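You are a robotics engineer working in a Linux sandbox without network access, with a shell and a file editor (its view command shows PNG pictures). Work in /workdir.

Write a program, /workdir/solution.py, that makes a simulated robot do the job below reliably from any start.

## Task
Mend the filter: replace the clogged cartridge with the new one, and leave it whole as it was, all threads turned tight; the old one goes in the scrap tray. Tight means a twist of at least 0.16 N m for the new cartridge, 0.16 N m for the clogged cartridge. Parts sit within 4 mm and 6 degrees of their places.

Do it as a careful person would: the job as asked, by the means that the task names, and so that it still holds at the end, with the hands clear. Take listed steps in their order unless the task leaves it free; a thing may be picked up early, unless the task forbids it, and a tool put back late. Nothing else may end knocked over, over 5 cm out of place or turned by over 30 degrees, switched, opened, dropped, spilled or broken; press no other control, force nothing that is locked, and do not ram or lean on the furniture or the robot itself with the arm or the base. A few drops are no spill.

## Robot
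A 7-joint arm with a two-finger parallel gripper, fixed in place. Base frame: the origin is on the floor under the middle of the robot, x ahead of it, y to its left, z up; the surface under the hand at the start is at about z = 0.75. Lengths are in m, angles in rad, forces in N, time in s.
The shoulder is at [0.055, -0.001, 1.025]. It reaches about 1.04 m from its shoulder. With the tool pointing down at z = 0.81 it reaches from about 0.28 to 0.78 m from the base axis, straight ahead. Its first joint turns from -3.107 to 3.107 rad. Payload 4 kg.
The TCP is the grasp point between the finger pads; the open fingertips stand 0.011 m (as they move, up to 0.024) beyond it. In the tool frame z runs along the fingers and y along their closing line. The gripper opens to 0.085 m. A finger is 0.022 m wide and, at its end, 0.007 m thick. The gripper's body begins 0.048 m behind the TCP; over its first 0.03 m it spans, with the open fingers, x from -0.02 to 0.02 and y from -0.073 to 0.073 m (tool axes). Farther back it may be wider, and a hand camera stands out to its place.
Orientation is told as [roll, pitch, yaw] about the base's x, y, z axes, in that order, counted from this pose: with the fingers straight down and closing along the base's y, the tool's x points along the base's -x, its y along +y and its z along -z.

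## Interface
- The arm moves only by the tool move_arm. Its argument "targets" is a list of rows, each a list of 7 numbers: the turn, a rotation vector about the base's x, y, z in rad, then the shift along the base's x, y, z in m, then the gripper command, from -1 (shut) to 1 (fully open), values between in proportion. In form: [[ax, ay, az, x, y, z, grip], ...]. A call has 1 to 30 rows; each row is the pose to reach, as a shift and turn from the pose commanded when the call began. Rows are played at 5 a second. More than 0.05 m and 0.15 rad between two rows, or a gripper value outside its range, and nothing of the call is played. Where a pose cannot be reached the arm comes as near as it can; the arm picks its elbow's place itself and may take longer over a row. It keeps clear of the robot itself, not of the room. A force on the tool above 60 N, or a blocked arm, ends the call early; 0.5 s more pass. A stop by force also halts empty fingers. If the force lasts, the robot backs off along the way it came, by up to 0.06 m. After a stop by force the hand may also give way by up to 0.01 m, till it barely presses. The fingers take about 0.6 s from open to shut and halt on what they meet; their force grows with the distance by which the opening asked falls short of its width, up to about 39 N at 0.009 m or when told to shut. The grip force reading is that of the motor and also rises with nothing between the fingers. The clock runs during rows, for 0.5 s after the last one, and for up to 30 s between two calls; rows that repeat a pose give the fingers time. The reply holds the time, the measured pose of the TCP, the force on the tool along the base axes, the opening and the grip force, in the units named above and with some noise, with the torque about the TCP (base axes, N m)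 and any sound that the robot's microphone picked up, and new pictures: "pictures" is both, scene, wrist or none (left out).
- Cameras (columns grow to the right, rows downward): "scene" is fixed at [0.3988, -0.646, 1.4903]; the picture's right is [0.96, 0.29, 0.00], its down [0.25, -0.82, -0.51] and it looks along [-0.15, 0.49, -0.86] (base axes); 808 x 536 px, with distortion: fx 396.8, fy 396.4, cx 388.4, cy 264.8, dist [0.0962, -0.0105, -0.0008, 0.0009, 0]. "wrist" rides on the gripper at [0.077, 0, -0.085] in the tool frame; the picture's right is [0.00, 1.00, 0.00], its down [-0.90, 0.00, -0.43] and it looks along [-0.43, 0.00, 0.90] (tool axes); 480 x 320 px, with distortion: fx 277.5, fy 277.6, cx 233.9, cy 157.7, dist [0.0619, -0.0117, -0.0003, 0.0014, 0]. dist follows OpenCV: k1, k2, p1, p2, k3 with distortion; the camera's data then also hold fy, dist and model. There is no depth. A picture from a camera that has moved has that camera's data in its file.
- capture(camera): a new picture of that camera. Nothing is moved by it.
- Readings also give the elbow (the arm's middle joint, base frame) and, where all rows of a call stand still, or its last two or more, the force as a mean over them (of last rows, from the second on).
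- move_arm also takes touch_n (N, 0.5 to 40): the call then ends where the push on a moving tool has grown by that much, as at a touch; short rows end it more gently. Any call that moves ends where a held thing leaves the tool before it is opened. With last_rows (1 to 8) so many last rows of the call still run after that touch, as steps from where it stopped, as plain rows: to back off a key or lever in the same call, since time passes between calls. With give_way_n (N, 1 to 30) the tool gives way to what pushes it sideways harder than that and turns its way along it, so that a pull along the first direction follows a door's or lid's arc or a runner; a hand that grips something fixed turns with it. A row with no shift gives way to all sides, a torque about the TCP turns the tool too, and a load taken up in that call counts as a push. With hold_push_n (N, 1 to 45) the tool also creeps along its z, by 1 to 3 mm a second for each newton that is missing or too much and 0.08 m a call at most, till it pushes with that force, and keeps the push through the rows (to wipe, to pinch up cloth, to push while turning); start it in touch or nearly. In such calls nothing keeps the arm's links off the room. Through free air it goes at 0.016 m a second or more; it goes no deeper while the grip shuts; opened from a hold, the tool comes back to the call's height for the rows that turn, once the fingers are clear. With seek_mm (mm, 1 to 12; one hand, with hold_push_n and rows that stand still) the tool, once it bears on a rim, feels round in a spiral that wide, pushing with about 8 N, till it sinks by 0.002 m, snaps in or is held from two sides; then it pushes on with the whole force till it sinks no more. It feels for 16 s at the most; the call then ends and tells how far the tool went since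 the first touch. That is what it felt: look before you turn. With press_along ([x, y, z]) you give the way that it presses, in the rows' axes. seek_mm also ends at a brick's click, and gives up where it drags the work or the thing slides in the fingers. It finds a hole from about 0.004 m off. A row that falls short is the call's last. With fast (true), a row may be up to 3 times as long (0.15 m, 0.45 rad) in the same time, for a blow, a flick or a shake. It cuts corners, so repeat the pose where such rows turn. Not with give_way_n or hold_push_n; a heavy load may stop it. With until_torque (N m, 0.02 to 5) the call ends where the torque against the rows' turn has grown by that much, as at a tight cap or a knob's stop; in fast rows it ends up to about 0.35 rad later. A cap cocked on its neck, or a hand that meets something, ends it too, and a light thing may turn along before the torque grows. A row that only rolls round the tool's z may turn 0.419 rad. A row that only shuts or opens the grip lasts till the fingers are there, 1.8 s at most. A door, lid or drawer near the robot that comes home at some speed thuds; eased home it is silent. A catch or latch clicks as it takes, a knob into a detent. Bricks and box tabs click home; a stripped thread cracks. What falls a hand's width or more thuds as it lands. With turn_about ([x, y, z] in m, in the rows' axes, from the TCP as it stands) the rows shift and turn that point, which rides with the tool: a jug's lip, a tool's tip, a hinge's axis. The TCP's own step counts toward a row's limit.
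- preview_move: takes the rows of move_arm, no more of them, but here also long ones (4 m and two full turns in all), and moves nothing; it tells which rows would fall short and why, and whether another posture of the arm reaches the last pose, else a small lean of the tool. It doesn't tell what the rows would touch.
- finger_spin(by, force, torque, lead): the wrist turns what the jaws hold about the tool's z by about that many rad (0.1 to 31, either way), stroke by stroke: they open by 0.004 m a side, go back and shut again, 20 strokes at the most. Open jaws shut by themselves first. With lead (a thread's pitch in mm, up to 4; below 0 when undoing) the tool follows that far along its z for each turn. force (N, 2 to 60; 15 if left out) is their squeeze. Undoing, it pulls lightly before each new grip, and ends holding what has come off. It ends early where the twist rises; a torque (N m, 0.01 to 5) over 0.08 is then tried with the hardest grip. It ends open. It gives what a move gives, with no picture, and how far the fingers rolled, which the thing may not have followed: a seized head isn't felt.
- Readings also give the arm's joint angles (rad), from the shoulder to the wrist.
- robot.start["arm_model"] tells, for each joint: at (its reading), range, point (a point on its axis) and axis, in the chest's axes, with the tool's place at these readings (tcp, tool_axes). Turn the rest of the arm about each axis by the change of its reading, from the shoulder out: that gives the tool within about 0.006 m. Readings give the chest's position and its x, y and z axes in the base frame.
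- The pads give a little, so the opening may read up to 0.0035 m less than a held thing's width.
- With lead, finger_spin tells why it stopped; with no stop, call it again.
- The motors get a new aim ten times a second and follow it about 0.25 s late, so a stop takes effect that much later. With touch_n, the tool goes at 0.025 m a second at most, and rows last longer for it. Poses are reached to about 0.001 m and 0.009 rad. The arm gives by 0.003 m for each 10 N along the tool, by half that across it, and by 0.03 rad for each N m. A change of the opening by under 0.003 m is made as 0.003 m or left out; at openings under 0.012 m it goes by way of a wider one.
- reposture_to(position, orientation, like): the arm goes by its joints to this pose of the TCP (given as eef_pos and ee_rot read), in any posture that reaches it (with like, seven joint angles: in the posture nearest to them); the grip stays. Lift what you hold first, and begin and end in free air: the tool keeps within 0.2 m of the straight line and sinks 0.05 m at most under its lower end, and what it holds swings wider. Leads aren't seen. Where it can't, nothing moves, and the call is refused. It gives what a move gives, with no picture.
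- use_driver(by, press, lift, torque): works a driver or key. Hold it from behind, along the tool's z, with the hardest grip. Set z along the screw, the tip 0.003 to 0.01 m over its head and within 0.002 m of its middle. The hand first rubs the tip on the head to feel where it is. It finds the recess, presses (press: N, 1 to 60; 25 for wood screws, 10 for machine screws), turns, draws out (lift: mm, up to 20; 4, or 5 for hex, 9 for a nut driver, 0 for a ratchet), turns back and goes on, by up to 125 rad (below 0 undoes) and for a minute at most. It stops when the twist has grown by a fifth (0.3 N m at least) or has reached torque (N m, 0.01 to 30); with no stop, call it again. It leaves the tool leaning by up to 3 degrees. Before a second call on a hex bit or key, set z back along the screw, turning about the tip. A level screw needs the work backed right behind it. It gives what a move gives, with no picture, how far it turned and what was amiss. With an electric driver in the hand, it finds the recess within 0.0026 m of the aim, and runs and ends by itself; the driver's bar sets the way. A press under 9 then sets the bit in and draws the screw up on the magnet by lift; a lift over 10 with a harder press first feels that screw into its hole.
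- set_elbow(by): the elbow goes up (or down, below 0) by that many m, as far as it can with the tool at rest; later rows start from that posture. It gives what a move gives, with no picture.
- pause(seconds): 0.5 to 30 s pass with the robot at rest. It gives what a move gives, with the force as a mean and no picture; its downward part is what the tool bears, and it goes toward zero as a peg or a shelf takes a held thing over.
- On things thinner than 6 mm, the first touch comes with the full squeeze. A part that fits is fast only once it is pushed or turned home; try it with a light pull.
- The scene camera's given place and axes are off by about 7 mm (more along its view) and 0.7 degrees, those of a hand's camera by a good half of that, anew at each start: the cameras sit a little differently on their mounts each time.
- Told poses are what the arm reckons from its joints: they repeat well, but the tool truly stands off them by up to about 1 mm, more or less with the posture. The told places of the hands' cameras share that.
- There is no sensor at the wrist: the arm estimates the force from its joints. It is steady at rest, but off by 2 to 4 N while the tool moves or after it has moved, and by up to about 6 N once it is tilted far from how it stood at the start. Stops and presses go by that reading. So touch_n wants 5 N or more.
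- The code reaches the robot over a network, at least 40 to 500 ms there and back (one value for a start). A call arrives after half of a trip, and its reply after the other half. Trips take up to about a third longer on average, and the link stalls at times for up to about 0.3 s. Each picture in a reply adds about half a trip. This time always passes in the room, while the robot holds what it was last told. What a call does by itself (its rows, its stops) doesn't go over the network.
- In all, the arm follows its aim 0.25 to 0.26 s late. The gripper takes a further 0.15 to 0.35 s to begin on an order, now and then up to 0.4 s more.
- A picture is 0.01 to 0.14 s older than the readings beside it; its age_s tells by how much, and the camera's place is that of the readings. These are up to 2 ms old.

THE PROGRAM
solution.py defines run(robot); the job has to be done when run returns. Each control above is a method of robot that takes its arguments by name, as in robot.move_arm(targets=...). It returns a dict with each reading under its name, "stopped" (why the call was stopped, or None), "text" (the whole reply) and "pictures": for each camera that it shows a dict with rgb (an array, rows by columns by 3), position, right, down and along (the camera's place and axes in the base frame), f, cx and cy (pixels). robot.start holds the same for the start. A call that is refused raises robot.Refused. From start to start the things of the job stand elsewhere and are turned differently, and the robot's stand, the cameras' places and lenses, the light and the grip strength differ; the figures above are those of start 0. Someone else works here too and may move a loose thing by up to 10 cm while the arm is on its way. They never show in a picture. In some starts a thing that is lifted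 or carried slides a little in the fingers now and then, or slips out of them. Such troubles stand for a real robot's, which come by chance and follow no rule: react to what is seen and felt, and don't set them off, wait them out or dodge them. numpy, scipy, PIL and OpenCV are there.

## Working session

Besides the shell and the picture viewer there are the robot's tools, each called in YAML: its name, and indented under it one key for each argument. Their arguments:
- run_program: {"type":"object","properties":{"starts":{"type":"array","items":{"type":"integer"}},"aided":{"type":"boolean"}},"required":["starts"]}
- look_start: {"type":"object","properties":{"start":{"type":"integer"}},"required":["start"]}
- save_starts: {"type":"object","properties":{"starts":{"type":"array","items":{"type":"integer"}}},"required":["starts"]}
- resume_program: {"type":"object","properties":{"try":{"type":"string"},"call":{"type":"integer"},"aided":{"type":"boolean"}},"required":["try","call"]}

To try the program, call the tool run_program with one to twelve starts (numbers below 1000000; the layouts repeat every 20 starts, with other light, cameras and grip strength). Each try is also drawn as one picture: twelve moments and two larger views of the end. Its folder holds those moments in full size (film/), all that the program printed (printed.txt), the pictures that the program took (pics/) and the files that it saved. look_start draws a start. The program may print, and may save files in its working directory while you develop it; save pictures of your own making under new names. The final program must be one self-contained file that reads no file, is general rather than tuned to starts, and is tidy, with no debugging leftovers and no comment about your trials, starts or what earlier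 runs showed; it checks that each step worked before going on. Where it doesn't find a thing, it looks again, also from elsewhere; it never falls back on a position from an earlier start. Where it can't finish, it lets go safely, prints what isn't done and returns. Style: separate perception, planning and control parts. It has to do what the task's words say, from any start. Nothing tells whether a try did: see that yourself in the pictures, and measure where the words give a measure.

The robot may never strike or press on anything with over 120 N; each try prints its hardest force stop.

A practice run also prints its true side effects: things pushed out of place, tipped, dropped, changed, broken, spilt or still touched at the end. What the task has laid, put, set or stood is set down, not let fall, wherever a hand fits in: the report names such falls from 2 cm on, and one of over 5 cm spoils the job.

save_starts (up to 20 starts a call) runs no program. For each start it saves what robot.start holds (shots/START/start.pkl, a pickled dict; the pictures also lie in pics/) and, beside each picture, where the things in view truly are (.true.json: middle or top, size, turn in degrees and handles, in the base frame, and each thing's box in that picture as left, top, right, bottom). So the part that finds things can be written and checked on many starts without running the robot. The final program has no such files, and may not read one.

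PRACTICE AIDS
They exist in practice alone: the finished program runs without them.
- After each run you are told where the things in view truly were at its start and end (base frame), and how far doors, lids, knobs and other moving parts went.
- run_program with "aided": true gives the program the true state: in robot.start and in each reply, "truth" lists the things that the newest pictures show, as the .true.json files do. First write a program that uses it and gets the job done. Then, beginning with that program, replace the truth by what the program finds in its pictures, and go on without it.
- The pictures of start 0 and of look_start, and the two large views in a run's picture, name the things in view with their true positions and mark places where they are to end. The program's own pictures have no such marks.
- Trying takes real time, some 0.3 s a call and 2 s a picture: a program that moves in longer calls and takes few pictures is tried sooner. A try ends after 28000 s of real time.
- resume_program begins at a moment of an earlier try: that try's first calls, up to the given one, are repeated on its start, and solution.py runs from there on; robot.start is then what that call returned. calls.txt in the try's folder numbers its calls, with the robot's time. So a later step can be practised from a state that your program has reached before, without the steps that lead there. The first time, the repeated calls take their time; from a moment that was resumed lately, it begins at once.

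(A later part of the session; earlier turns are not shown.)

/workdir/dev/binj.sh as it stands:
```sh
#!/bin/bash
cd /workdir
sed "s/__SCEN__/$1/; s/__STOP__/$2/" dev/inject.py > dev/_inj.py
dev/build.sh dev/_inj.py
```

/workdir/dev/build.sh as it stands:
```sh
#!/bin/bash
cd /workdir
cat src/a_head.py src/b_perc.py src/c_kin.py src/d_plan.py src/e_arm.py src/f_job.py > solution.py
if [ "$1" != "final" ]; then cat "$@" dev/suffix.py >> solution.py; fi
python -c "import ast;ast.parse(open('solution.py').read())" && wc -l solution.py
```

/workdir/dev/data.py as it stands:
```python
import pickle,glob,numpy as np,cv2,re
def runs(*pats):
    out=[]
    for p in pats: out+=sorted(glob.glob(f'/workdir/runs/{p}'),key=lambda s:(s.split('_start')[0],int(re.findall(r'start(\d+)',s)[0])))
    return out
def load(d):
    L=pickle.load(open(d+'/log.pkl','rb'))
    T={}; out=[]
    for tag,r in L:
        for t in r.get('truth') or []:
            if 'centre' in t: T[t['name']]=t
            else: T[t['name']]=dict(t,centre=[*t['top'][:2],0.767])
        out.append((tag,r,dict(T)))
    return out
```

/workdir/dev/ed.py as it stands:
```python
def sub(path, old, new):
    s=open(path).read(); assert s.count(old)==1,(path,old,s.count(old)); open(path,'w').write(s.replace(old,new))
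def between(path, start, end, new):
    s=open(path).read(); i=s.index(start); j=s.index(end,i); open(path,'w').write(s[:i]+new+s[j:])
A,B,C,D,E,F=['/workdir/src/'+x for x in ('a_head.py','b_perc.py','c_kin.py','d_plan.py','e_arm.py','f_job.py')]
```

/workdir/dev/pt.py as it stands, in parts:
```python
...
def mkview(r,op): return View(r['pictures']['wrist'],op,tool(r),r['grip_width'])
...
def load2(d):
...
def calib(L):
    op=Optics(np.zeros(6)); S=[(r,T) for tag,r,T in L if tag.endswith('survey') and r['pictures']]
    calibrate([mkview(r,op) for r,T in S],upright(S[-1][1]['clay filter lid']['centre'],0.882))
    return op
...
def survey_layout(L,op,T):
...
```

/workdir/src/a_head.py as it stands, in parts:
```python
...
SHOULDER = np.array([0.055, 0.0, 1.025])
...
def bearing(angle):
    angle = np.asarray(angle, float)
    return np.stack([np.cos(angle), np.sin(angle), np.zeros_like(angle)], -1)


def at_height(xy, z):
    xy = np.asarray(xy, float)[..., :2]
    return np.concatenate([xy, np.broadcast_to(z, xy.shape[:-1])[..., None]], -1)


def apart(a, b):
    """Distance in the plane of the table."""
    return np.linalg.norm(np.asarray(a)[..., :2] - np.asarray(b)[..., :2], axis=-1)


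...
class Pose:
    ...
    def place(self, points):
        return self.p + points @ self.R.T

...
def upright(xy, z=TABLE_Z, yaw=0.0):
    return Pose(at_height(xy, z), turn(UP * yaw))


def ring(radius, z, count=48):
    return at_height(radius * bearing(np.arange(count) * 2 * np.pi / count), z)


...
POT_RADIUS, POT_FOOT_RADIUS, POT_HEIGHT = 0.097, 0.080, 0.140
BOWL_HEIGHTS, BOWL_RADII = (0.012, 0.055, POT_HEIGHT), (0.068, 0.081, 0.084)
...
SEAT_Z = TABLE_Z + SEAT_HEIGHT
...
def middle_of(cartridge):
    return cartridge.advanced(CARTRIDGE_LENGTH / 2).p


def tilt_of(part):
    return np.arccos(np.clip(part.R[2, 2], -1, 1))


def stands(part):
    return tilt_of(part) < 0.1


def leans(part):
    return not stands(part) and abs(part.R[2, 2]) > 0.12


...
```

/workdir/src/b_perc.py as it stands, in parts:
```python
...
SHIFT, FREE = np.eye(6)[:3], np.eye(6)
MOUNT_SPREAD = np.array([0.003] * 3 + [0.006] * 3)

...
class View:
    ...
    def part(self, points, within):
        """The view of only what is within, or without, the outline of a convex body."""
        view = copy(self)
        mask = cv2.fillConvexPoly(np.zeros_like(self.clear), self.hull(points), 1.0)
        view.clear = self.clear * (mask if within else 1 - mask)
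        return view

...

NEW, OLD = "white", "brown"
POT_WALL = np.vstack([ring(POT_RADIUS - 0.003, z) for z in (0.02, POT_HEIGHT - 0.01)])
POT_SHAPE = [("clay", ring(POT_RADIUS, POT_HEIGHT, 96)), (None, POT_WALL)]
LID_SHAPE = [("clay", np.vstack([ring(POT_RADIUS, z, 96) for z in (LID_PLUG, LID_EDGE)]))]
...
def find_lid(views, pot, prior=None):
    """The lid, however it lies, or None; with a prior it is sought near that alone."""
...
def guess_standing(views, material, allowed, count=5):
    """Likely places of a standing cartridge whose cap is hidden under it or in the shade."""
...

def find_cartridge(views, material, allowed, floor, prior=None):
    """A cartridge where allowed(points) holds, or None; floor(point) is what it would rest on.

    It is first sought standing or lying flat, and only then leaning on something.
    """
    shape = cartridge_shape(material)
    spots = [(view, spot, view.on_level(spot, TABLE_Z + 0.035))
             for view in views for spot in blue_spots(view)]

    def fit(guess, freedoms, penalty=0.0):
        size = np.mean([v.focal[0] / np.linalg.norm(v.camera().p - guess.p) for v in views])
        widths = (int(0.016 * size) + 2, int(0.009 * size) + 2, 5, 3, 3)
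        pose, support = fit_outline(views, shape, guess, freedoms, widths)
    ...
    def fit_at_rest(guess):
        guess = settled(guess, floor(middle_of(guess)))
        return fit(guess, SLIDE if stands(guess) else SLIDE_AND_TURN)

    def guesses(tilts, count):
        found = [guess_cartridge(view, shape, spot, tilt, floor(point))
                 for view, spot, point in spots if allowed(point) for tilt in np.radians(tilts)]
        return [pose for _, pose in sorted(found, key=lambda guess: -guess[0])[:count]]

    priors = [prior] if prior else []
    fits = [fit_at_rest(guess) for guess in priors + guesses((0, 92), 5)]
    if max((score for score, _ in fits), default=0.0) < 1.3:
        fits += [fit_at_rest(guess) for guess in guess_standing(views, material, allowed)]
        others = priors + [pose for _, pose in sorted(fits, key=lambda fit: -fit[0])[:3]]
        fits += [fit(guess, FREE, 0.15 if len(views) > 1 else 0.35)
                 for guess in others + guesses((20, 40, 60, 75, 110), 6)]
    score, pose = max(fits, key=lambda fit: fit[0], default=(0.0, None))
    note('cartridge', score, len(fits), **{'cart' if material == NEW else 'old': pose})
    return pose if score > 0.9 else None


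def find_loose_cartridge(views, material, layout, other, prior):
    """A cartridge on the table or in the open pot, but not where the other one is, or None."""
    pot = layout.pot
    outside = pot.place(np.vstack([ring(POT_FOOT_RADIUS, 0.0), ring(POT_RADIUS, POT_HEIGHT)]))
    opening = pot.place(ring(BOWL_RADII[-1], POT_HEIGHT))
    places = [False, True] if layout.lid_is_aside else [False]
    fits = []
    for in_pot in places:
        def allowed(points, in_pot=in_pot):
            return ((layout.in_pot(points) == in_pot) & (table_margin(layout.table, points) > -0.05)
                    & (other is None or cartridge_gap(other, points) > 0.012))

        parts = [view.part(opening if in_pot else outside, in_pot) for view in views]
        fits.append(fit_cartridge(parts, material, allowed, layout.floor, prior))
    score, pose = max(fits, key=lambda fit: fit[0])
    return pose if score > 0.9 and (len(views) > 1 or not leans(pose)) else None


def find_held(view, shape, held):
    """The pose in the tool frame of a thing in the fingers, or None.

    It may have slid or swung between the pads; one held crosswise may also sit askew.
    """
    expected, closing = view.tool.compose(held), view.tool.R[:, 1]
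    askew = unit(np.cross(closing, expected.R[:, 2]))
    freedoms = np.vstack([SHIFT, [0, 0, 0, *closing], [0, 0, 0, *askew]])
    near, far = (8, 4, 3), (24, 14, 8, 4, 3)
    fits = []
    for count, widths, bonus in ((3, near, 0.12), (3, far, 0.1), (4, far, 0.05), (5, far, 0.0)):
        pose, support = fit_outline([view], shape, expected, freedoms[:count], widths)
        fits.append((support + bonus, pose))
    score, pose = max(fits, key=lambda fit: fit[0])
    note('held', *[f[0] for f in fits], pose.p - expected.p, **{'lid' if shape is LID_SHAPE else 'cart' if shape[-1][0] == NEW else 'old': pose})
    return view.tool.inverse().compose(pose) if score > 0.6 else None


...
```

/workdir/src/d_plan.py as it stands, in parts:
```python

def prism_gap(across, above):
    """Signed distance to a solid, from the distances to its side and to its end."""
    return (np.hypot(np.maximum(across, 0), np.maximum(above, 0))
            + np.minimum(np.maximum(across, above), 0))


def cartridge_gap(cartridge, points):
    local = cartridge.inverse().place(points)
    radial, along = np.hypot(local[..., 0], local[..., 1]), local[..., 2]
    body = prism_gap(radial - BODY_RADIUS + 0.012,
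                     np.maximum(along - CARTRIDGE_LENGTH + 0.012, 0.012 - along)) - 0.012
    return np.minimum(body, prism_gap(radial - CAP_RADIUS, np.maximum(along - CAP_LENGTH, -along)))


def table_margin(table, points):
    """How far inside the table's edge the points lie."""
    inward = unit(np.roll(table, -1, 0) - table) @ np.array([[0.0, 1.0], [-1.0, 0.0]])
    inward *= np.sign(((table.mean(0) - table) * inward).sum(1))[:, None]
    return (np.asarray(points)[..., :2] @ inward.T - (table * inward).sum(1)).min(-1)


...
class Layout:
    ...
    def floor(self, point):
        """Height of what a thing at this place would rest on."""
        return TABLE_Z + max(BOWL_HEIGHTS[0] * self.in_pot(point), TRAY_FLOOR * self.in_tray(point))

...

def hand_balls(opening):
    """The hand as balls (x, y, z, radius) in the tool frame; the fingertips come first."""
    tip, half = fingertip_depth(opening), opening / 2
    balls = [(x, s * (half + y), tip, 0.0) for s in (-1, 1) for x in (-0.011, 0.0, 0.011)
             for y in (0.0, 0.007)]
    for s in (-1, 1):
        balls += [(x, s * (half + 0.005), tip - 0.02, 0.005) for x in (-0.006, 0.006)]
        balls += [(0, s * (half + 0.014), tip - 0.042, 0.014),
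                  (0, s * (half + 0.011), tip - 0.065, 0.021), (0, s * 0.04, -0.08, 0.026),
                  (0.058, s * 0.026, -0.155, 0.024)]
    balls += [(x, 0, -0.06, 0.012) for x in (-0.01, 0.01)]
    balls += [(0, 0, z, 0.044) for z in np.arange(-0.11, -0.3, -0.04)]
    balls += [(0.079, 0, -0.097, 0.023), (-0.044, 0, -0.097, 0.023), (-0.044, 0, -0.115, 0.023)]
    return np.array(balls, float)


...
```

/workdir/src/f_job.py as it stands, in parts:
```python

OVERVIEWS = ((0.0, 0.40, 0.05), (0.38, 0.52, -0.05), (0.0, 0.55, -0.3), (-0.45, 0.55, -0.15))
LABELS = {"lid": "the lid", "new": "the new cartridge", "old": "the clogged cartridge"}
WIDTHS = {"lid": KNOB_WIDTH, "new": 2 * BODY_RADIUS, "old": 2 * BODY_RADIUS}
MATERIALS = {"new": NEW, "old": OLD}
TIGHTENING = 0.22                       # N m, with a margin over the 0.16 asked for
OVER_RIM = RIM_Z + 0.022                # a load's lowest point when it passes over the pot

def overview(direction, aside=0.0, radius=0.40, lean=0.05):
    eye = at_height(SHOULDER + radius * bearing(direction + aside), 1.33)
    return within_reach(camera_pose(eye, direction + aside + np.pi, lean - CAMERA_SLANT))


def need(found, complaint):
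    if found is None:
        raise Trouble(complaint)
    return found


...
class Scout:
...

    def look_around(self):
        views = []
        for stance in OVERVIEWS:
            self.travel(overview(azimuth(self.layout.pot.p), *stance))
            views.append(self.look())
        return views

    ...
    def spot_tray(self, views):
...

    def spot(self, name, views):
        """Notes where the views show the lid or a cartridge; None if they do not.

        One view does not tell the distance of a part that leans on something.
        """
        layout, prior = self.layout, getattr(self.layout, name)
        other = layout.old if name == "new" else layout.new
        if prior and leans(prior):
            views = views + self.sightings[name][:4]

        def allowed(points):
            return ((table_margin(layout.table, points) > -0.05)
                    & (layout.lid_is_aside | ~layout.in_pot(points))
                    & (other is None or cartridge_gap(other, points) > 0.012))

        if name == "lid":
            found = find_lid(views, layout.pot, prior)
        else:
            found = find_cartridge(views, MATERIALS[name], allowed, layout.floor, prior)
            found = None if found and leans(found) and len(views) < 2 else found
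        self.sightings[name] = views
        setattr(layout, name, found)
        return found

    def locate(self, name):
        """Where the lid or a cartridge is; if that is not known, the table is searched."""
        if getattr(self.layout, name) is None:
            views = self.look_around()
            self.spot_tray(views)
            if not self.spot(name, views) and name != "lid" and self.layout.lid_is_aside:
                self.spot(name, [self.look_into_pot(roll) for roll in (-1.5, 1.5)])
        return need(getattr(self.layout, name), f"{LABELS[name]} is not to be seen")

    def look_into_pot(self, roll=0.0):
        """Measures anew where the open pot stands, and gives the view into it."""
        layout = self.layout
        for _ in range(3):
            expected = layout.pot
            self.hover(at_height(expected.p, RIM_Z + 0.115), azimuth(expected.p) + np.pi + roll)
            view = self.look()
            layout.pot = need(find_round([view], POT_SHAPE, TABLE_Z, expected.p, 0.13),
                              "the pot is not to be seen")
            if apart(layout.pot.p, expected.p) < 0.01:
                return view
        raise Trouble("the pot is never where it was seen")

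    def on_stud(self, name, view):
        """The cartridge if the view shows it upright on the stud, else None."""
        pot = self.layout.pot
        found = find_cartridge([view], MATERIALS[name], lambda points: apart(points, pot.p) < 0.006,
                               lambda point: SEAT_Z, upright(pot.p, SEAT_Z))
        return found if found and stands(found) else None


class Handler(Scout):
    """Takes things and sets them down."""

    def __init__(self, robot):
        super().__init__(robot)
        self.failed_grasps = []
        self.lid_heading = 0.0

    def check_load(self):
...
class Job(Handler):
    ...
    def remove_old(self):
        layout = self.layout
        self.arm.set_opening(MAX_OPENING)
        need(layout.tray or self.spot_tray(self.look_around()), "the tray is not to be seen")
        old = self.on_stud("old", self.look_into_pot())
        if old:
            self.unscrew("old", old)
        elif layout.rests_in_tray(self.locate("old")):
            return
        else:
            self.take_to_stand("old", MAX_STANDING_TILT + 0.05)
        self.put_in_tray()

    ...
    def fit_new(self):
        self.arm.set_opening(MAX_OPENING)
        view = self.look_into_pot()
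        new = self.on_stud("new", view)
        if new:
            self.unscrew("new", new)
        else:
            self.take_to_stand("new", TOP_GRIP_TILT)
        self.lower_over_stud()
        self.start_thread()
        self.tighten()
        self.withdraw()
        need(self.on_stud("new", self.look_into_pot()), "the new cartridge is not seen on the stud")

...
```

```bash
cd /workdir && cat > /tmp/e.py <<'EOF'
exec(open('/workdir/dev/ed.py').read())
sub(B,'''def find_cartridge(views, material, allowed, floor, prior=None):
    """A cartridge where allowed(points) holds, or None; floor(point) is what it would rest on.

    It is first sought standing or lying flat, and only then leaning on something.
    """''','''def fit_cartridge(views, material, allowed, floor, prior):
    """The best fit of a cartridge where allowed(points) holds, as a score and a pose.

    It is first sought standing or lying on floor(point), and only then leaning on something.
    """''')
sub(B,'priors = [prior] if prior else []','priors = [prior] if prior and allowed(middle_of(prior)) else []')
sub(B,'default=0.0) < 1.3:','default=0.0) < SURE_FIT:')
sub(B,'''pose})
    return pose if score > 0.9 else None
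''','''pose})
    return score, pose
''')
sub(B,'MOUNT_SPREAD = ','LEAST_FIT, SURE_FIT = 0.9, 1.3           # scores of a cartridge\'s fit, 2 at the most\nMOUNT_SPREAD = ')
between(B,'def find_loose_cartridge(','def find_held(','''def find_cartridge(views, name, layout):
    """The new or the old cartridge on the table or loose in the open pot, or None.

    One view does not tell the distance of a cartridge that leans on something.
    """
    pot, other = layout.pot, layout.old if name == "new" else layout.new
    regions = {False: np.vstack([ring(POT_FOOT_RADIUS, 0.0), ring(POT_RADIUS, POT_HEIGHT)]),
               True: ring(BOWL_RADII[-1], POT_HEIGHT)}
    fits = []
    for in_pot in (False, True) if layout.lid_is_aside else (False,):
        def allowed(points, in_pot=in_pot):
            return ((layout.in_pot(points) == in_pot) & (table_margin(layout.table, points) > -0.05)
                    & (other is None or cartridge_gap(other, points) > 0.012))

        parts = [view.part(pot.place(regions[in_pot]), within=in_pot) for view in views]
        fits.append(fit_cartridge(parts, MATERIALS[name], allowed, layout.floor, getattr(layout, name)))
        if fits[-1][0] > SURE_FIT:
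            break
    score, pose = max(fits, key=lambda fit: fit[0])
    return pose if score > LEAST_FIT and (len(views) > 1 or not leans(pose)) else None


def find_on_stud(view, name, pot):
    """The cartridge if the view shows it upright on the stud, else None."""
    score, pose = fit_cartridge([view], MATERIALS[name], lambda points: apart(points, pot.p) < 0.006,
                                lambda point: SEAT_Z, upright(pot.p, SEAT_Z))
    return pose if score > LEAST_FIT and stands(pose) else None


''')
sub(B,'NEW, OLD = "white", "brown"\n','NEW, OLD = "white", "brown"\nMATERIALS = {"new": NEW, "old": OLD}\n')
sub(F,'MATERIALS = {"new": NEW, "old": OLD}\n','')
between(F,'    def spot(self','    def locate(','''    def spot(self, name, views):
        """Notes where the views show the lid or a cartridge; None if they do not."""
        prior = getattr(self.layout, name)
        if prior and leans(prior):
            views = views + self.sightings[name][:len(OVERVIEWS)]
        found = (find_lid(views, self.layout.pot, prior) if name == "lid"
                 else find_cartridge(views, name, self.layout))
        self.sightings[name] = views
        setattr(self.layout, name, found)
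        return found

''')
between(F,'    def on_stud(','class Handler','''    def on_stud(self, name):
        view = self.look_into_pot()
        return find_on_stud(view, name, self.layout.pot)


''')
sub(F,'self.on_stud("old", self.look_into_pot())','self.on_stud("old")')
sub(F,'''        view = self.look_into_pot()
        new = self.on_stud("new", view)''','''        new = self.on_stud("new")''')
sub(F,'self.on_stud("new", self.look_into_pot())','self.on_stud("new")')
# the layout belongs to the geometry
s=open(D).read(); i=s.index('def prism_gap'); j=s.index('def hand_balls')
block=s[i:j]; open(D,'w').write(s[:i]+s[j:])
a=open(A).read(); open(A,'w').write(a.rstrip('\n')+'\n\n\n'+block.rstrip('\n')+'\n\n')
# a second, lower round of views
sub(F,'''OVERVIEWS = ((0.0, 0.40, 0.05), (0.38, 0.52, -0.05), (0.0, 0.55, -0.3), (-0.45, 0.55, -0.15))
''','''# Stances of the camera: bearing from the pot, distance from the shoulder, lean and height.
OVERVIEWS = ((0.0, 0.40, 0.05), (0.38, 0.52, -0.05), (0.0, 0.55, -0.3), (-0.45, 0.55, -0.15))
LOW_VIEWS = ((-0.7, 0.42, -0.15, 1.17), (-0.25, 0.42, -0.3, 1.17), (0.25, 0.42, -0.3, 1.17),
             (0.7, 0.42, -0.15, 1.17))
''')
sub(F,'''def overview(direction, aside=0.0, radius=0.40, lean=0.05):
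    eye = at_height(SHOULDER + radius * bearing(direction + aside), 1.33)''','''def overview(direction, aside=0.0, radius=0.40, lean=0.05, height=1.33):
    eye = at_height(SHOULDER + radius * bearing(direction + aside), height)''')
sub(F,'''    def look_around(self):
        views = []
        for stance in OVERVIEWS:''','''    def look_around(self, stances=OVERVIEWS):
        views = []
        for stance in stances:''')
between(F,'    def locate(','    def look_into_pot(','''    def locate(self, name):
        """Where the lid or a cartridge is; if that is not known, it is sought from many sides."""
        layout = self.layout
        if getattr(layout, name) is None:
            views = self.look_around()
            self.spot_tray(views)
            self.spot(name, views)
        if getattr(layout, name) is None and layout.lid_is_aside:
            self.spot(name, [self.look_into_pot(roll) for roll in (-1.5, 1.5)])
        if getattr(layout, name) is None:
            self.spot(name, self.look_around(LOW_VIEWS))
        return need(getattr(layout, name), f"{LABELS[name]} is not to be seen")

''')
EOF
python /tmp/e.py; dev/build.sh /dev/null; cat > dev/t18.py <<'EOF'
# replay every multi-view search and close look of the logged runs against the truth
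exec(open('/workdir/dev/pt.py').read())
import glob
from multiprocessing import Pool
S=[]
def note(tag,*a,**k):
    if tag in('cartridge',): S.append(round(a[0],2))
def job(d):
    out=[]; L=load2(d); op=calib(L); grp=[]; seen=set()
    for i,(tag,r,T) in enumerate(L):
        if not r['pictures'] or 'wrist' not in r['pictures']: continue
        if 'look_around' in tag or (tag.endswith('survey') and i<13): grp.append(r)
        else: grp=[]; continue
        if len(grp)<4: continue
        V=[mkview(r,op) for r in grp]; grp=[]
        if 'scrap tray' not in T: continue
        lay=survey_layout(L,op,T)
        for name,n in (('new','new cartridge'),('old','clogged cartridge')):
            t=T.get(n)
            if not t or t['centre'][2]<0.7 or (apart(t['centre'],lay.pot.p)<0.004): continue
            key=(name,tuple(t['centre']))
            if key in seen: continue
            seen.add(key); S.clear(); t0=time.time()
            c=find_cartridge(V,name,lay)
            e=None if c is None else np.round((middle_of(c)-t['centre'])*1e3,1)
            out.append('%s %s %d %s %s err %s tilt %s/%s r %.3f %.1fs'%('OK ' if e is not None and np.abs(e).max()<5 else 'BAD',d[5:],i,name,S,e,c and round(np.degrees(tilt_of(c))),t['tilt'],apart(t['centre'],lay.pot.p),time.time()-t0))
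    return out
ds=sorted(sum([glob.glob('runs/'+a+'*') for a in sys.argv[1:]],[]))
with Pool(4) as p:
    for o in p.imap(job,ds): print('\n'.join(o))
EOF
nproc; python dev/t18.py 024 025 026 028 2>&1 | grep -v "^OK.* new \[1.[4-9].*92/92"
```

```text
1973 solution.py
2
OK  024_start102 87 new [1.02, 0.0] err [-0.5  0.9  0.5] tilt 0/0 r 0.185 10.3s
OK  024_start102 87 old [0.67, 1.21] err [ 1.2 -0.4 -1.7] tilt 32/33 r 0.043 10.9s
OK  024_start103 87 new [1.11, 0.0] err [-1.5 -0.4 -0.2] tilt 1/0 r 0.159 12.1s
OK  024_start103 87 old [0.78, 1.38] err [-0.1 -0.6  0.5] tilt 37/39 r 0.040 13.1s
OK  024_start108 88 new [1.21, 0.0] err [ 0.1 -0.5  0.5] tilt 0/0 r 0.182 11.8s
BAD 024_start108 88 old [0.0, 1.32] err [3.1 6.2 7.7] tilt 28/40 r 0.039 13.7s
OK  024_start109 86 new [1.26, 0.0] err [-1.6  0.1  0.5] tilt 0/0 r 0.179 9.8s
OK  024_start109 86 old [0.81, 1.37] err [-1.9 -1.5  0.6] tilt 40/41 r 0.039 10.4s
OK  024_start110 88 new [1.23, 0.0] err [0.2 1.1 0.5] tilt 0/0 r 0.370 9.0s
OK  024_start110 88 old [0.85, 1.08] err [-1.6 -0.3 -0.3] tilt 44/40 r 0.039 14.0s
OK  024_start111 88 new [1.19, 0.0] err [-1.8 -0.9  0.5] tilt 0/0 r 0.224 10.4s
OK  024_start111 88 old [0.0, 1.35] err [ 0.7 -1.3  0.1] tilt 32/35 r 0.042 14.8s
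OK  024_start113 87 new [1.27, 0.0] err [-0.3 -0.3  0.8] tilt 2/0 r 0.185 12.9s
OK  024_start113 87 old [0.81, 1.4] err [ 0.4 -0.6 -2.3] tilt 39/38 r 0.040 14.5s
OK  024_start117 89 new [1.33] err [ 0.3 -0.9  0.5] tilt 0/0 r 0.212 2.1s
OK  024_start117 89 old [0.0, 1.39] err [-1.8  1.3  0.4] tilt 35/41 r 0.039 16.7s
OK  025_start122 130 old [1.45] err [-1.  -0.5  0.5] tilt 0/0 r 0.326 0.4s
OK  025_start123 88 new [1.27, 0.0] err [ 0.5 -0.1  0.5] tilt 0/0 r 0.161 13.8s
BAD 025_start123 88 old [0.67, 1.32] err [ -0.8  -3.4 -12. ] tilt 92/111 r 0.026 6.7s
OK  025_start128 58 new [1.24] err [-1.  -0.5  0.5] tilt 0/0 r 0.181 7.8s
OK  025_start129 58 new [1.18] err [2.4 0.4 0.5] tilt 0/0 r 0.177 7.1s
OK  025_start130 150 old [1.46] err [ 1.3 -0.7  0.5] tilt 0/0 r 0.245 1.7s
OK  025_start131 87 new [1.36] err [-1.2  1.6  0.5] tilt 0/0 r 0.223 2.8s
OK  025_start131 87 old [1.26, 0.0] err [-0.9  0.9 -0.2] tilt 8/7 r 0.121 12.3s
OK  025_start133 58 new [1.38] err [-1.2 -0.7  0.5] tilt 0/0 r 0.184 0.6s
OK  025_start135 59 new [1.08] err [-0.1  0.6  0.5] tilt 0/0 r 0.192 4.8s
OK  025_start137 87 new [1.33] err [ 0.4 -0.8  0.5] tilt 0/0 r 0.213 0.8s
OK  025_start139 60 new [1.25] err [-1.2 -0.2  0.5] tilt 0/0 r 0.182 6.2s


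OK  026_start203 106 new [1.15, 0.0] err [0.2 0.3 0.5] tilt 0/0 r 0.162 11.1s
OK  026_start203 106 old [1.61] err [-0.7  0.1  0.5] tilt 0/0 r 0.238 1.7s

OK  026_start206 141 old [1.5] err [-1.6 -0.9  0.5] tilt 0/0 r 0.311 1.9s
OK  026_start208 84 new [1.37] err [ 0.7 -1.4  0.5] tilt 0/0 r 0.181 2.4s
OK  026_start208 84 old [0.0, 1.47] err [ 1.  -1.3 -1.4] tilt 40/42 r 0.039 14.3s
OK  026_start208 122 old [1.44] err [ 0.2 -0.3  0. ] tilt 92/92 r 0.110 3.0s

OK  028_start210 111 new [1.49] err [ 1.6  0.3 -1.2] tilt 120/118 r 0.204 12.1s
OK  028_start210 111 old [1.35] err [2.  0.1 0.5] tilt 0/0 r 0.256 1.9s
OK  028_start211 51 new [1.31] err [-0.3 -0.6  0.5] tilt 0/0 r 0.224 1.6s
OK  028_start212 100 new [1.24, 0.0] err [-1.  -0.2  0.5] tilt 0/0 r 0.172 10.2s
OK  028_start212 100 old [0.0, 1.13] err [ 0.2 -0.8 -0.3] tilt 27/29 r 0.044 10.2s
OK  028_start212 147 new [1.23, 0.0] err [-0.3  0.2  0.5] tilt 0/0 r 0.139 4.9s
OK  028_start212 147 old [1.45] err [-0.8 -0.3  0.5] tilt 0/0 r 0.285 0.6s
OK  028_start213 86 new [1.32] err [-1.8 -0.2  0.5] tilt 0/0 r 0.186 2.2s
OK  028_start213 86 old [0.87, 1.56] err [-1.5 -0.7  0. ] tilt 92/92 r 0.035 8.5s
OK  028_start214 76 new [1.25] err [ 1.2 -0.7  0.5] tilt 0/0 r 0.161 6.6s
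OK  028_start215 105 old [1.56] err [-0.1 -2.   0.5] tilt 0/0 r 0.285 1.4s
OK  028_start216 84 new [1.16, 0.0] err [-0.1  0.4  0.5] tilt 0/0 r 0.166 5.8s
OK  028_start216 84 old [0.0, 1.08] err [-1.9 -2.4 -1.5] tilt 0/5 r 0.046 6.4s
OK  028_start217 111 new [0.0, 1.15] err [-2.8  1.6  3.6] tilt 33/34 r 0.043 17.1s
OK  028_start217 111 old [1.75] err [-0.6  0.1  0.5] tilt 0/0 r 0.392 1.5s
OK  028_start218 131 old [1.46] err [ 0.6 -0.6  0.5] tilt 0/0 r 0.252 1.2s
OK  028_start219 99 new [1.17, 0.0] err [-1.1  1.8  0.5] tilt 0/0 r 0.182 8.8s
OK  028_start219 99 old [1.49] err [0.6 1.7 0.5] tilt 0/0 r 0.227 1.8s
OK  028_start220 83 old [1.12, 0.0] err [ 1.6 -0.3  0.5] tilt 0/0 r 0.175 8.4s
OK  028_start221 84 new [1.2, 0.0] err [ 0.  -0.9  0.5] tilt 0/0 r 0.170 4.0s
OK  028_start221 84 old [0.0, 1.0] err [ 1.5 -1.9 -2.1] tilt 26/28 r 0.044 3.2s
```

```bash
cd /workdir && cat > /tmp/e.py <<'EOF'
exec(open('/workdir/dev/ed.py').read())
between(B,'''    priors = [prior] if prior and allowed''','''    note('cartridge\'''','''    def best(fits):
        return sorted(fits, key=lambda fit: -fit[0])[:3]

    priors = [prior] if prior and allowed(middle_of(prior)) else []
    fits = best([fit_at_rest(guess) for guess in priors + guesses((0, 92), 5)])
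    if fits and fits[0][0] > SURE_FIT:
        others = [fits[0][1]]
    else:
        fits = best(fits + [fit_at_rest(guess) for guess in guess_standing(views, material, allowed)])
        others = [pose for _, pose in fits] + guesses((20, 40, 60, 75, 110), 6)
    fits += [fit(guess, FREE, 0.15 if len(views) > 1 else 0.35) for guess in priors + others]
    score, pose = max(fits, key=lambda fit: fit[0], default=(0.0, None))
''')
between(F,'    def locate(','    def look_into_pot(','''    def locate(self, name):
        """Where the lid or a cartridge is; if that is not known, it is sought from many sides."""
        layout = self.layout
        part = getattr(layout, name)
        if part is None:
            views = self.look_around()
            self.spot_tray(views)
            part = self.spot(name, views)
            if name != "lid" and layout.lid_is_aside and (part is None or layout.in_pot(part.p)):
                part = self.spot(name, [self.look_into_pot(roll) for roll in (-1.5, 1.5)])
        return need(part or self.spot(name, self.look_around(LOW_VIEWS)),
                    f"{LABELS[name]} is not to be seen")

''')
EOF
python /tmp/e.py; python dev/t18.py 025 2>&1 | grep -v "^OK.* new "; dev/binj.sh "['old_lift','old_carry','old_carry','new_carry','new_carry','new_down','lid_off','side']" False
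```

```text
OK  025_start122 130 old [1.45] err [-1.  -0.5  0.5] tilt 0/0 r 0.326 1.5s
BAD 025_start123 88 old [0.67, 1.32] err [ -0.8  -3.4 -12. ] tilt 92/111 r 0.026 4.8s
OK  025_start130 150 old [1.46] err [ 1.3 -0.7  0.5] tilt 0/0 r 0.245 1.6s
OK  025_start131 87 old [1.26, 0.0] err [-0.9  0.9 -0.2] tilt 8/7 r 0.121 8.9s
2030 solution.py
```

run_program:
  starts: [222,223,224,225,226,227,228,229,211,213,216,220]
  aided: true

```text
start 222: the program ran to its end; ended at 628 s after 184 calls; force stops 0; side effects: none; picture: runs/029_start222/film.png
truly, at the start (base frame, m): clay filter pot middle [0.599, -0.196, 0.82], turned -140.0 degrees; clay filter lid middle [0.599, -0.196, 0.908], turned -140.0 degrees; new cartridge middle [0.629, -0.487, 0.776], turned 174.0 degrees; scrap tray top [0.45, -0.486, 0.754], turned -83.0 degrees
truly, at the end (base frame, m): clay filter pot middle [0.598, -0.196, 0.82], turned -141.0 degrees; clay filter lid middle [0.598, -0.197, 0.908], turned -139.0 degrees; clogged cartridge middle [0.451, -0.485, 0.807], turned 55.0 degrees; scrap tray top [0.45, -0.486, 0.754], turned -83.0 degrees; leaflet middle [0.882, -0.162, 0.883], turned -98.0 degrees; scrap tray middle [0.45, -0.486, 0.767], turned -83.0 degrees
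INJECT new_down 94 [ 0.603 -0.191  1.   ] [0.004 0.005 0.   ]
TROUBLE 94 injected
Done.

start 223: the program ran to its end; ended at 580 s after 147 calls; force stops 0; side effects: none; picture: runs/029_start223/film.png
truly, at the start (base frame, m): clay filter pot middle [0.349, -0.485, 0.82], turned -146.0 degrees; clay filter lid middle [0.349, -0.485, 0.908], turned -146.0 degrees; new cartridge middle [0.281, -0.696, 0.776], turned -148.0 degrees; scrap tray top [0.135, -0.598, 0.754], turned -144.0 degrees
truly, at the end (base frame, m): clay filter pot middle [0.349, -0.485, 0.82], turned -146.0 degrees; clay filter lid middle [0.349, -0.486, 0.908], turned -147.0 degrees; clogged cartridge middle [0.136, -0.598, 0.807], turned 72.0 degrees; scrap tray top [0.135, -0.598, 0.754], turned -144.0 degrees; scrap tray middle [0.135, -0.598, 0.767], turned -144.0 degrees; leaflet middle [0.624, -0.636, 0.883], turned -135.0 degrees
INJECT lid_off 42 [ 0.369 -0.464  0.967] [0. 0. 0.]
TROUBLE 42 injected
Done.

start 224: the program ran to its end; ended at 524 s after 149 calls; force stops 0; side effects: none; picture: runs/029_start224/film.png
truly, at the start (base frame, m): clay filter pot middle [0.247, -0.523, 0.82], turned 161.0 degrees; clay filter lid middle [0.247, -0.523, 0.908], turned 161.0 degrees; new cartridge middle [0.183, -0.764, 0.776], turned 103.0 degrees; scrap tray top [0.006, -0.622, 0.754], turned -134.0 degrees; scrap tray middle [0.006, -0.622, 0.767], turned -134.0 degrees
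truly, at the end (base frame, m): clay filter pot middle [0.246, -0.522, 0.82], turned 161.0 degrees; clay filter lid middle [0.247, -0.523, 0.908], turned 160.0 degrees; clogged cartridge middle [0.012, -0.631, 0.807], turned 18.0 degrees; scrap tray top [0.006, -0.622, 0.754], turned -134.0 degrees; leaflet middle [0.532, -0.661, 0.883], turned -139.0 degrees; scrap tray middle [0.006, -0.622, 0.767], turned -134.0 degrees
INJECT lid_off 41 [ 0.265 -0.502  0.968] [0. 0. 0.]
TROUBLE 41 injected
Done.

start 225: the program ran to its end; ended at 554 s after 167 calls; force stops 0; side effects: none; picture: runs/029_start225/film.png
truly, at the start (base frame, m): clay filter pot middle [0.382, -0.487, 0.82], turned -115.0 degrees; clay filter lid middle [0.382, -0.487, 0.908], turned -115.0 degrees; new cartridge middle [0.312, -0.723, 0.776], turned -127.0 degrees; scrap tray top [0.159, -0.62, 0.754], turned -121.0 degrees; scrap tray middle [0.159, -0.62, 0.767], turned -121.0 degrees
truly, at the end (base frame, m): clay filter pot middle [0.381, -0.487, 0.82], turned -115.0 degrees; clay filter lid middle [0.381, -0.489, 0.908], turned -115.0 degrees; clogged cartridge middle [0.161, -0.62, 0.807], turned 86.0 degrees; scrap tray top [0.159, -0.62, 0.754], turned -121.0 degrees; leaflet middle [0.603, -0.668, 0.883], turned -140.0 degrees; scrap tray middle [0.159, -0.62, 0.767], turned -121.0 degrees
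TROUBLE 112 the rows must be a list of 1 to 30 entries
Done.

start 226: the program ran to its end; ended at 557 s after 209 calls; force stops 0; side effects: cf old was dropped, not set down; picture: runs/029_start226/film.png
truly, at the start (base frame, m): clay filter pot middle [0.371, -0.398, 0.82], turned -149.0 degrees; clay filter lid middle [0.371, -0.398, 0.908], turned -149.0 degrees; new cartridge middle [0.206, -0.663, 0.776], turned -85.0 degrees; scrap tray top [0.069, -0.487, 0.754], turned -160.0 degrees; scrap tray middle [0.069, -0.487, 0.767], turned -160.0 degrees
truly, at the end (base frame, m): clay filter pot middle [0.37, -0.399, 0.82], turned -150.0 degrees; cartridge washer middle [0.37, -0.399, 0.768], turned -150.0 degrees; clay filter lid middle [0.371, -0.167, 0.776], turned -149.0 degrees; new cartridge middle [0.21, -0.597, 0.803], turned -159.0 degrees; clogged cartridge middle [0.324, -0.409, 0.817], turned -123.0 degrees; scrap tray top [0.069, -0.487, 0.754], turned -160.0 degrees; leaflet middle [0.527, -0.649, 0.883], turned -133.0 degrees; scrap tray middle [0.069, -0.487, 0.767], turned -160.0 degrees
INJECT old_carry 84 [ 0.341 -0.404  1.001] [0. 0. 0.]
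TROUBLE 84 injected
TROUBLE 116 something is in the way of the fingers
TROUBLE 149 something is in the way of the fingers
TROUBLE 178 something is in the way of the fingers
TROUBLE 205 something is in the way of the fingers
Not done: put the clogged cartridge in the scrap tray; screw the new cartridge on tight; put the lid back (something is in the way of the fingers).

start 227: the program ran to its end; ended at 704 s after 222 calls; force stops 0; side effects: none; picture: runs/029_start227/film.png
truly, at the start (base frame, m): clay filter pot middle [0.255, -0.589, 0.82], turned 165.0 degrees; clay filter lid middle [0.255, -0.589, 0.908], turned 165.0 degrees; new cartridge middle [0.005, -0.759, 0.776], turned -32.0 degrees; scrap tray top [0.011, -0.563, 0.754], turned 163.0 degrees; scrap tray middle [0.011, -0.563, 0.767], turned 163.0 degrees
truly, at the end (base frame, m): clay filter pot middle [0.255, -0.587, 0.82], turned 154.0 degrees; clay filter lid middle [0.255, -0.587, 0.908], turned 165.0 degrees; clogged cartridge middle [0.012, -0.567, 0.807], turned 79.0 degrees; scrap tray top [0.011, -0.563, 0.754], turned 163.0 degrees; leaflet middle [0.361, -0.882, 0.883], turned 178.0 degrees; scrap tray middle [0.011, -0.563, 0.767], turned 163.0 degrees
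INJECT old_lift 90 [ 0.245 -0.591  0.932] [-0.01  -0.002  0.   ]
TROUBLE 90 injected
TROUBLE 107 the pot is not to be seen
TROUBLE 139 the tray is not where it was seen
Done.

start 228: the program ran to its end; ended at 696 s after 196 calls; force stops 0; side effects: none; picture: runs/029_start228/film.png
truly, at the start (base frame, m): clay filter pot middle [0.285, -0.373, 0.82], turned 176.0 degrees; clay filter lid middle [0.285, -0.373, 0.908], turned 176.0 degrees; new cartridge middle [0.176, -0.59, 0.776], turned 20.0 degrees; scrap tray top [0.026, -0.477, 0.754], turned -127.0 degrees; scrap tray middle [0.026, -0.477, 0.767], turned -127.0 degrees
truly, at the end (base frame, m): clay filter pot middle [0.285, -0.374, 0.82], turned 176.0 degrees; clay filter lid middle [0.284, -0.374, 0.908], turned 176.0 degrees; clogged cartridge middle [0.028, -0.478, 0.807], turned -144.0 degrees; scrap tray top [0.026, -0.477, 0.754], turned -127.0 degrees; leaflet middle [0.514, -0.615, 0.883], turned -127.0 degrees; scrap tray middle [0.026, -0.477, 0.767], turned -127.0 degrees
INJECT old_lift 69 [ 0.28  -0.369  1.003] [-0.005  0.005  0.   ]
TROUBLE 69 injected
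TROUBLE 116 the tray is not where it was seen
Done.

start 229: the program ran to its end; ended at 664 s after 219 calls; force stops 0; side effects: none; picture: runs/029_start229/film.png
truly, at the start (base frame, m): clay filter pot middle [0.347, -0.421, 0.82], turned 179.0 degrees; clay filter lid middle [0.347, -0.421, 0.908], turned 179.0 degrees; new cartridge middle [0.219, -0.68, 0.776], turned -2.0 degrees; scrap tray top [0.088, -0.518, 0.754], turned -157.0 degrees
truly, at the end (base frame, m): clay filter pot middle [0.348, -0.421, 0.82], turned 179.0 degrees; clay filter lid middle [0.348, -0.421, 0.908], turned 179.0 degrees; clogged cartridge middle [0.09, -0.52, 0.807], turned -164.0 degrees; scrap tray top [0.088, -0.518, 0.754], turned -157.0 degrees; scrap tray middle [0.088, -0.518, 0.767], turned -157.0 degrees; leaflet middle [0.623, -0.63, 0.883], turned -135.0 degrees
TROUBLE 26 a part has slipped out of the fingers
INJECT old_lift 92 [ 0.355 -0.414  1.003] [0.009 0.005 0.   ]
TROUBLE 92 injected
TROUBLE 137 the tray is not where it was seen
Done.

start 211: the program ran to its end; ended at 482 s after 155 calls; force stops 0; side effects: cf candle broken; picture: runs/029_start211/film.png
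truly, at the start (base frame, m): clay filter pot middle [0.247, -0.379, 0.82], turned -133.0 degrees; clay filter lid middle [0.247, -0.379, 0.908], turned -133.0 degrees; new cartridge middle [0.148, -0.68, 0.776], turned 131.0 degrees; scrap tray top [0.068, -0.515, 0.754], turned -147.0 degrees; scrap tray middle [0.068, -0.515, 0.767], turned -147.0 degrees
truly, at the end (base frame, m): clay filter pot middle [0.247, -0.38, 0.82], turned -133.0 degrees; cartridge washer middle [0.247, -0.38, 0.768], turned -133.0 degrees; clay filter lid middle [0.466, -0.43, 0.776], turned -134.0 degrees; clogged cartridge middle [0.068, -0.516, 0.807], turned 86.0 degrees; scrap tray top [0.068, -0.515, 0.754], turned -147.0 degrees; scrap tray middle [0.068, -0.515, 0.767], turned -147.0 degrees
TROUBLE 91 the fingers did not close on the new cartridge
INJECT new_carry 114 [ 0.284 -0.647  0.876] [0. 0. 0.]
TROUBLE 114 injected
TROUBLE 134 there is no way to grasp the new cartridge
TROUBLE 140 there is no way to grasp the new cartridge
TROUBLE 146 there is no way to grasp the new cartridge
TROUBLE 152 there is no way to grasp the new cartridge
Not done: screw the new cartridge on tight; put the lid back (there is no way to grasp the new cartridge).

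start 213: the program ran to its end; ended at 581 s after 174 calls; force stops 0; side effects: none; picture: runs/029_start213/film.png
truly, at the start (base frame, m): clay filter pot middle [0.343, -0.446, 0.82], turned -112.0 degrees; clay filter lid middle [0.343, -0.446, 0.908], turned -112.0 degrees; new cartridge middle [0.228, -0.682, 0.776], turned 0.0 degrees; scrap tray top [0.107, -0.554, 0.754], turned -112.0 degrees; scrap tray middle [0.107, -0.554, 0.767], turned -112.0 degrees
truly, at the end (base frame, m): clay filter pot middle [0.342, -0.446, 0.82], turned -112.0 degrees; clay filter lid middle [0.343, -0.446, 0.908], turned -113.0 degrees; clogged cartridge middle [0.114, -0.564, 0.807], turned 21.0 degrees; scrap tray top [0.107, -0.554, 0.754], turned -112.0 degrees; leaflet middle [0.594, -0.585, 0.883], turned -137.0 degrees; scrap tray middle [0.107, -0.554, 0.767], turned -112.0 degrees
INJECT old_carry 72 [ 0.284 -0.473  1.005] [0. 0. 0.]
TROUBLE 72 injected
Done.

start 216: the program ran to its end; ended at 597 s after 249 calls; force stops 0; side effects: cf old was dropped, not set down; picture: runs/029_start216/film.png
truly, at the start (base frame, m): clay filter pot middle [0.423, -0.416, 0.82], turned 173.0 degrees; clay filter lid middle [0.423, -0.416, 0.908], turned 173.0 degrees; new cartridge middle [0.271, -0.778, 0.776], turned 70.0 degrees; scrap tray top [0.216, -0.608, 0.754], turned -172.0 degrees
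truly, at the end (base frame, m): clay filter pot middle [0.422, -0.417, 0.82], turned 173.0 degrees; cartridge washer middle [0.423, -0.416, 0.768], turned 172.0 degrees; clay filter lid middle [0.462, -0.206, 0.776], turned 173.0 degrees; new cartridge middle [0.263, -0.456, 0.803], turned 48.0 degrees; clogged cartridge middle [0.394, -0.448, 0.816], turned 174.0 degrees; scrap tray top [0.216, -0.608, 0.754], turned -172.0 degrees; scrap tray middle [0.216, -0.608, 0.767], turned -172.0 degrees; leaflet middle [0.553, -0.749, 0.883], turned -137.0 degrees
TROUBLE 25 a part has slipped out of the fingers
INJECT old_carry 106 [ 0.385 -0.449  1.005] [0. 0. 0.]
TROUBLE 106 injected
TROUBLE 136 something is in the way of the fingers
TROUBLE 164 the arm did not get where it was sent (out of reach)
TROUBLE 193 something is in the way of the fingers
TROUBLE 219 something is in the way of the fingers
TROUBLE 245 something is in the way of the fingers
Not done: put the clogged cartridge in the scrap tray; screw the new cartridge on tight; put the lid back (something is in the way of the fingers).

start 220: the program ran to its end; ended at 382 s after 135 calls; force stops 0; side effects: none; picture: runs/029_start220/film.png
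truly, at the start (base frame, m): clay filter pot middle [0.302, -0.512, 0.82], turned -135.0 degrees; clay filter lid middle [0.302, -0.512, 0.908], turned -135.0 degrees; new cartridge middle [0.133, -0.656, 0.776], turned 54.0 degrees; scrap tray top [0.032, -0.588, 0.754], turned -134.0 degrees; scrap tray middle [0.032, -0.588, 0.767], turned -134.0 degrees
truly, at the end (base frame, m): clay filter pot middle [0.302, -0.512, 0.82], turned -135.0 degrees; cartridge washer middle [0.302, -0.512, 0.768], turned -135.0 degrees; clay filter lid middle [0.353, -0.292, 0.776], turned -135.0 degrees; new cartridge middle [0.206, -0.671, 0.776], turned -99.0 degrees; clogged cartridge middle [0.121, -0.512, 0.803], turned -123.0 degrees; scrap tray top [0.011, -0.603, 0.754], turned -141.0 degrees; leaflet middle [0.454, -0.703, 0.883], turned -130.0 degrees; scrap tray middle [0.011, -0.603, 0.767], turned -141.0 degrees
INJECT old_carry 69 [ 0.198 -0.541  1.005] [0. 0. 0.]
TROUBLE 69 injected
TROUBLE 94 the arm did not get where it was sent (out of reach)
TROUBLE 112 the arm did not get where it was sent (out of reach)
TROUBLE 122 the arm did not get where it was sent (out of reach)
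TROUBLE 132 the arm did not get where it was sent (out of reach)
Not done: put the clogged cartridge in the scrap tray; screw the new cartridge on tight; put the lid back (the arm did not get where it was sent (out of reach)).
```

```bash
cd /workdir; ls; wc -l src/*; cat dev/build.sh; cat dev/binj.sh; cat dev/ed.py
```

```text
dev
pics
runs
shots
solution.py
src
src_v1
start0
  266 src/a_head.py
  586 src/b_perc.py
   82 src/c_kin.py
  318 src/d_plan.py
  137 src/e_arm.py
  537 src/f_job.py
 1926 total
#!/bin/bash
cd /workdir
cat src/a_head.py src/b_perc.py src/c_kin.py src/d_plan.py src/e_arm.py src/f_job.py > solution.py
if [ "$1" != "final" ]; then cat "$@" dev/suffix.py >> solution.py; fi
python -c "import ast;ast.parse(open('solution.py').read())" && wc -l solution.py
#!/bin/bash
cd /workdir
sed "s/__SCEN__/$1/; s/__STOP__/$2/" dev/inject.py > dev/_inj.py
dev/build.sh dev/_inj.py
def sub(path, old, new):
    s=open(path).read(); assert s.count(old)==1,(path,old,s.count(old)); open(path,'w').write(s.replace(old,new))
def between(path, start, end, new):
    s=open(path).read(); i=s.index(start); j=s.index(end,i); open(path,'w').write(s[:i]+new+s[j:])
A,B,C,D,E,F=['/workdir/src/'+x for x in ('a_head.py','b_perc.py','c_kin.py','d_plan.py','e_arm.py','f_job.py')]
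```

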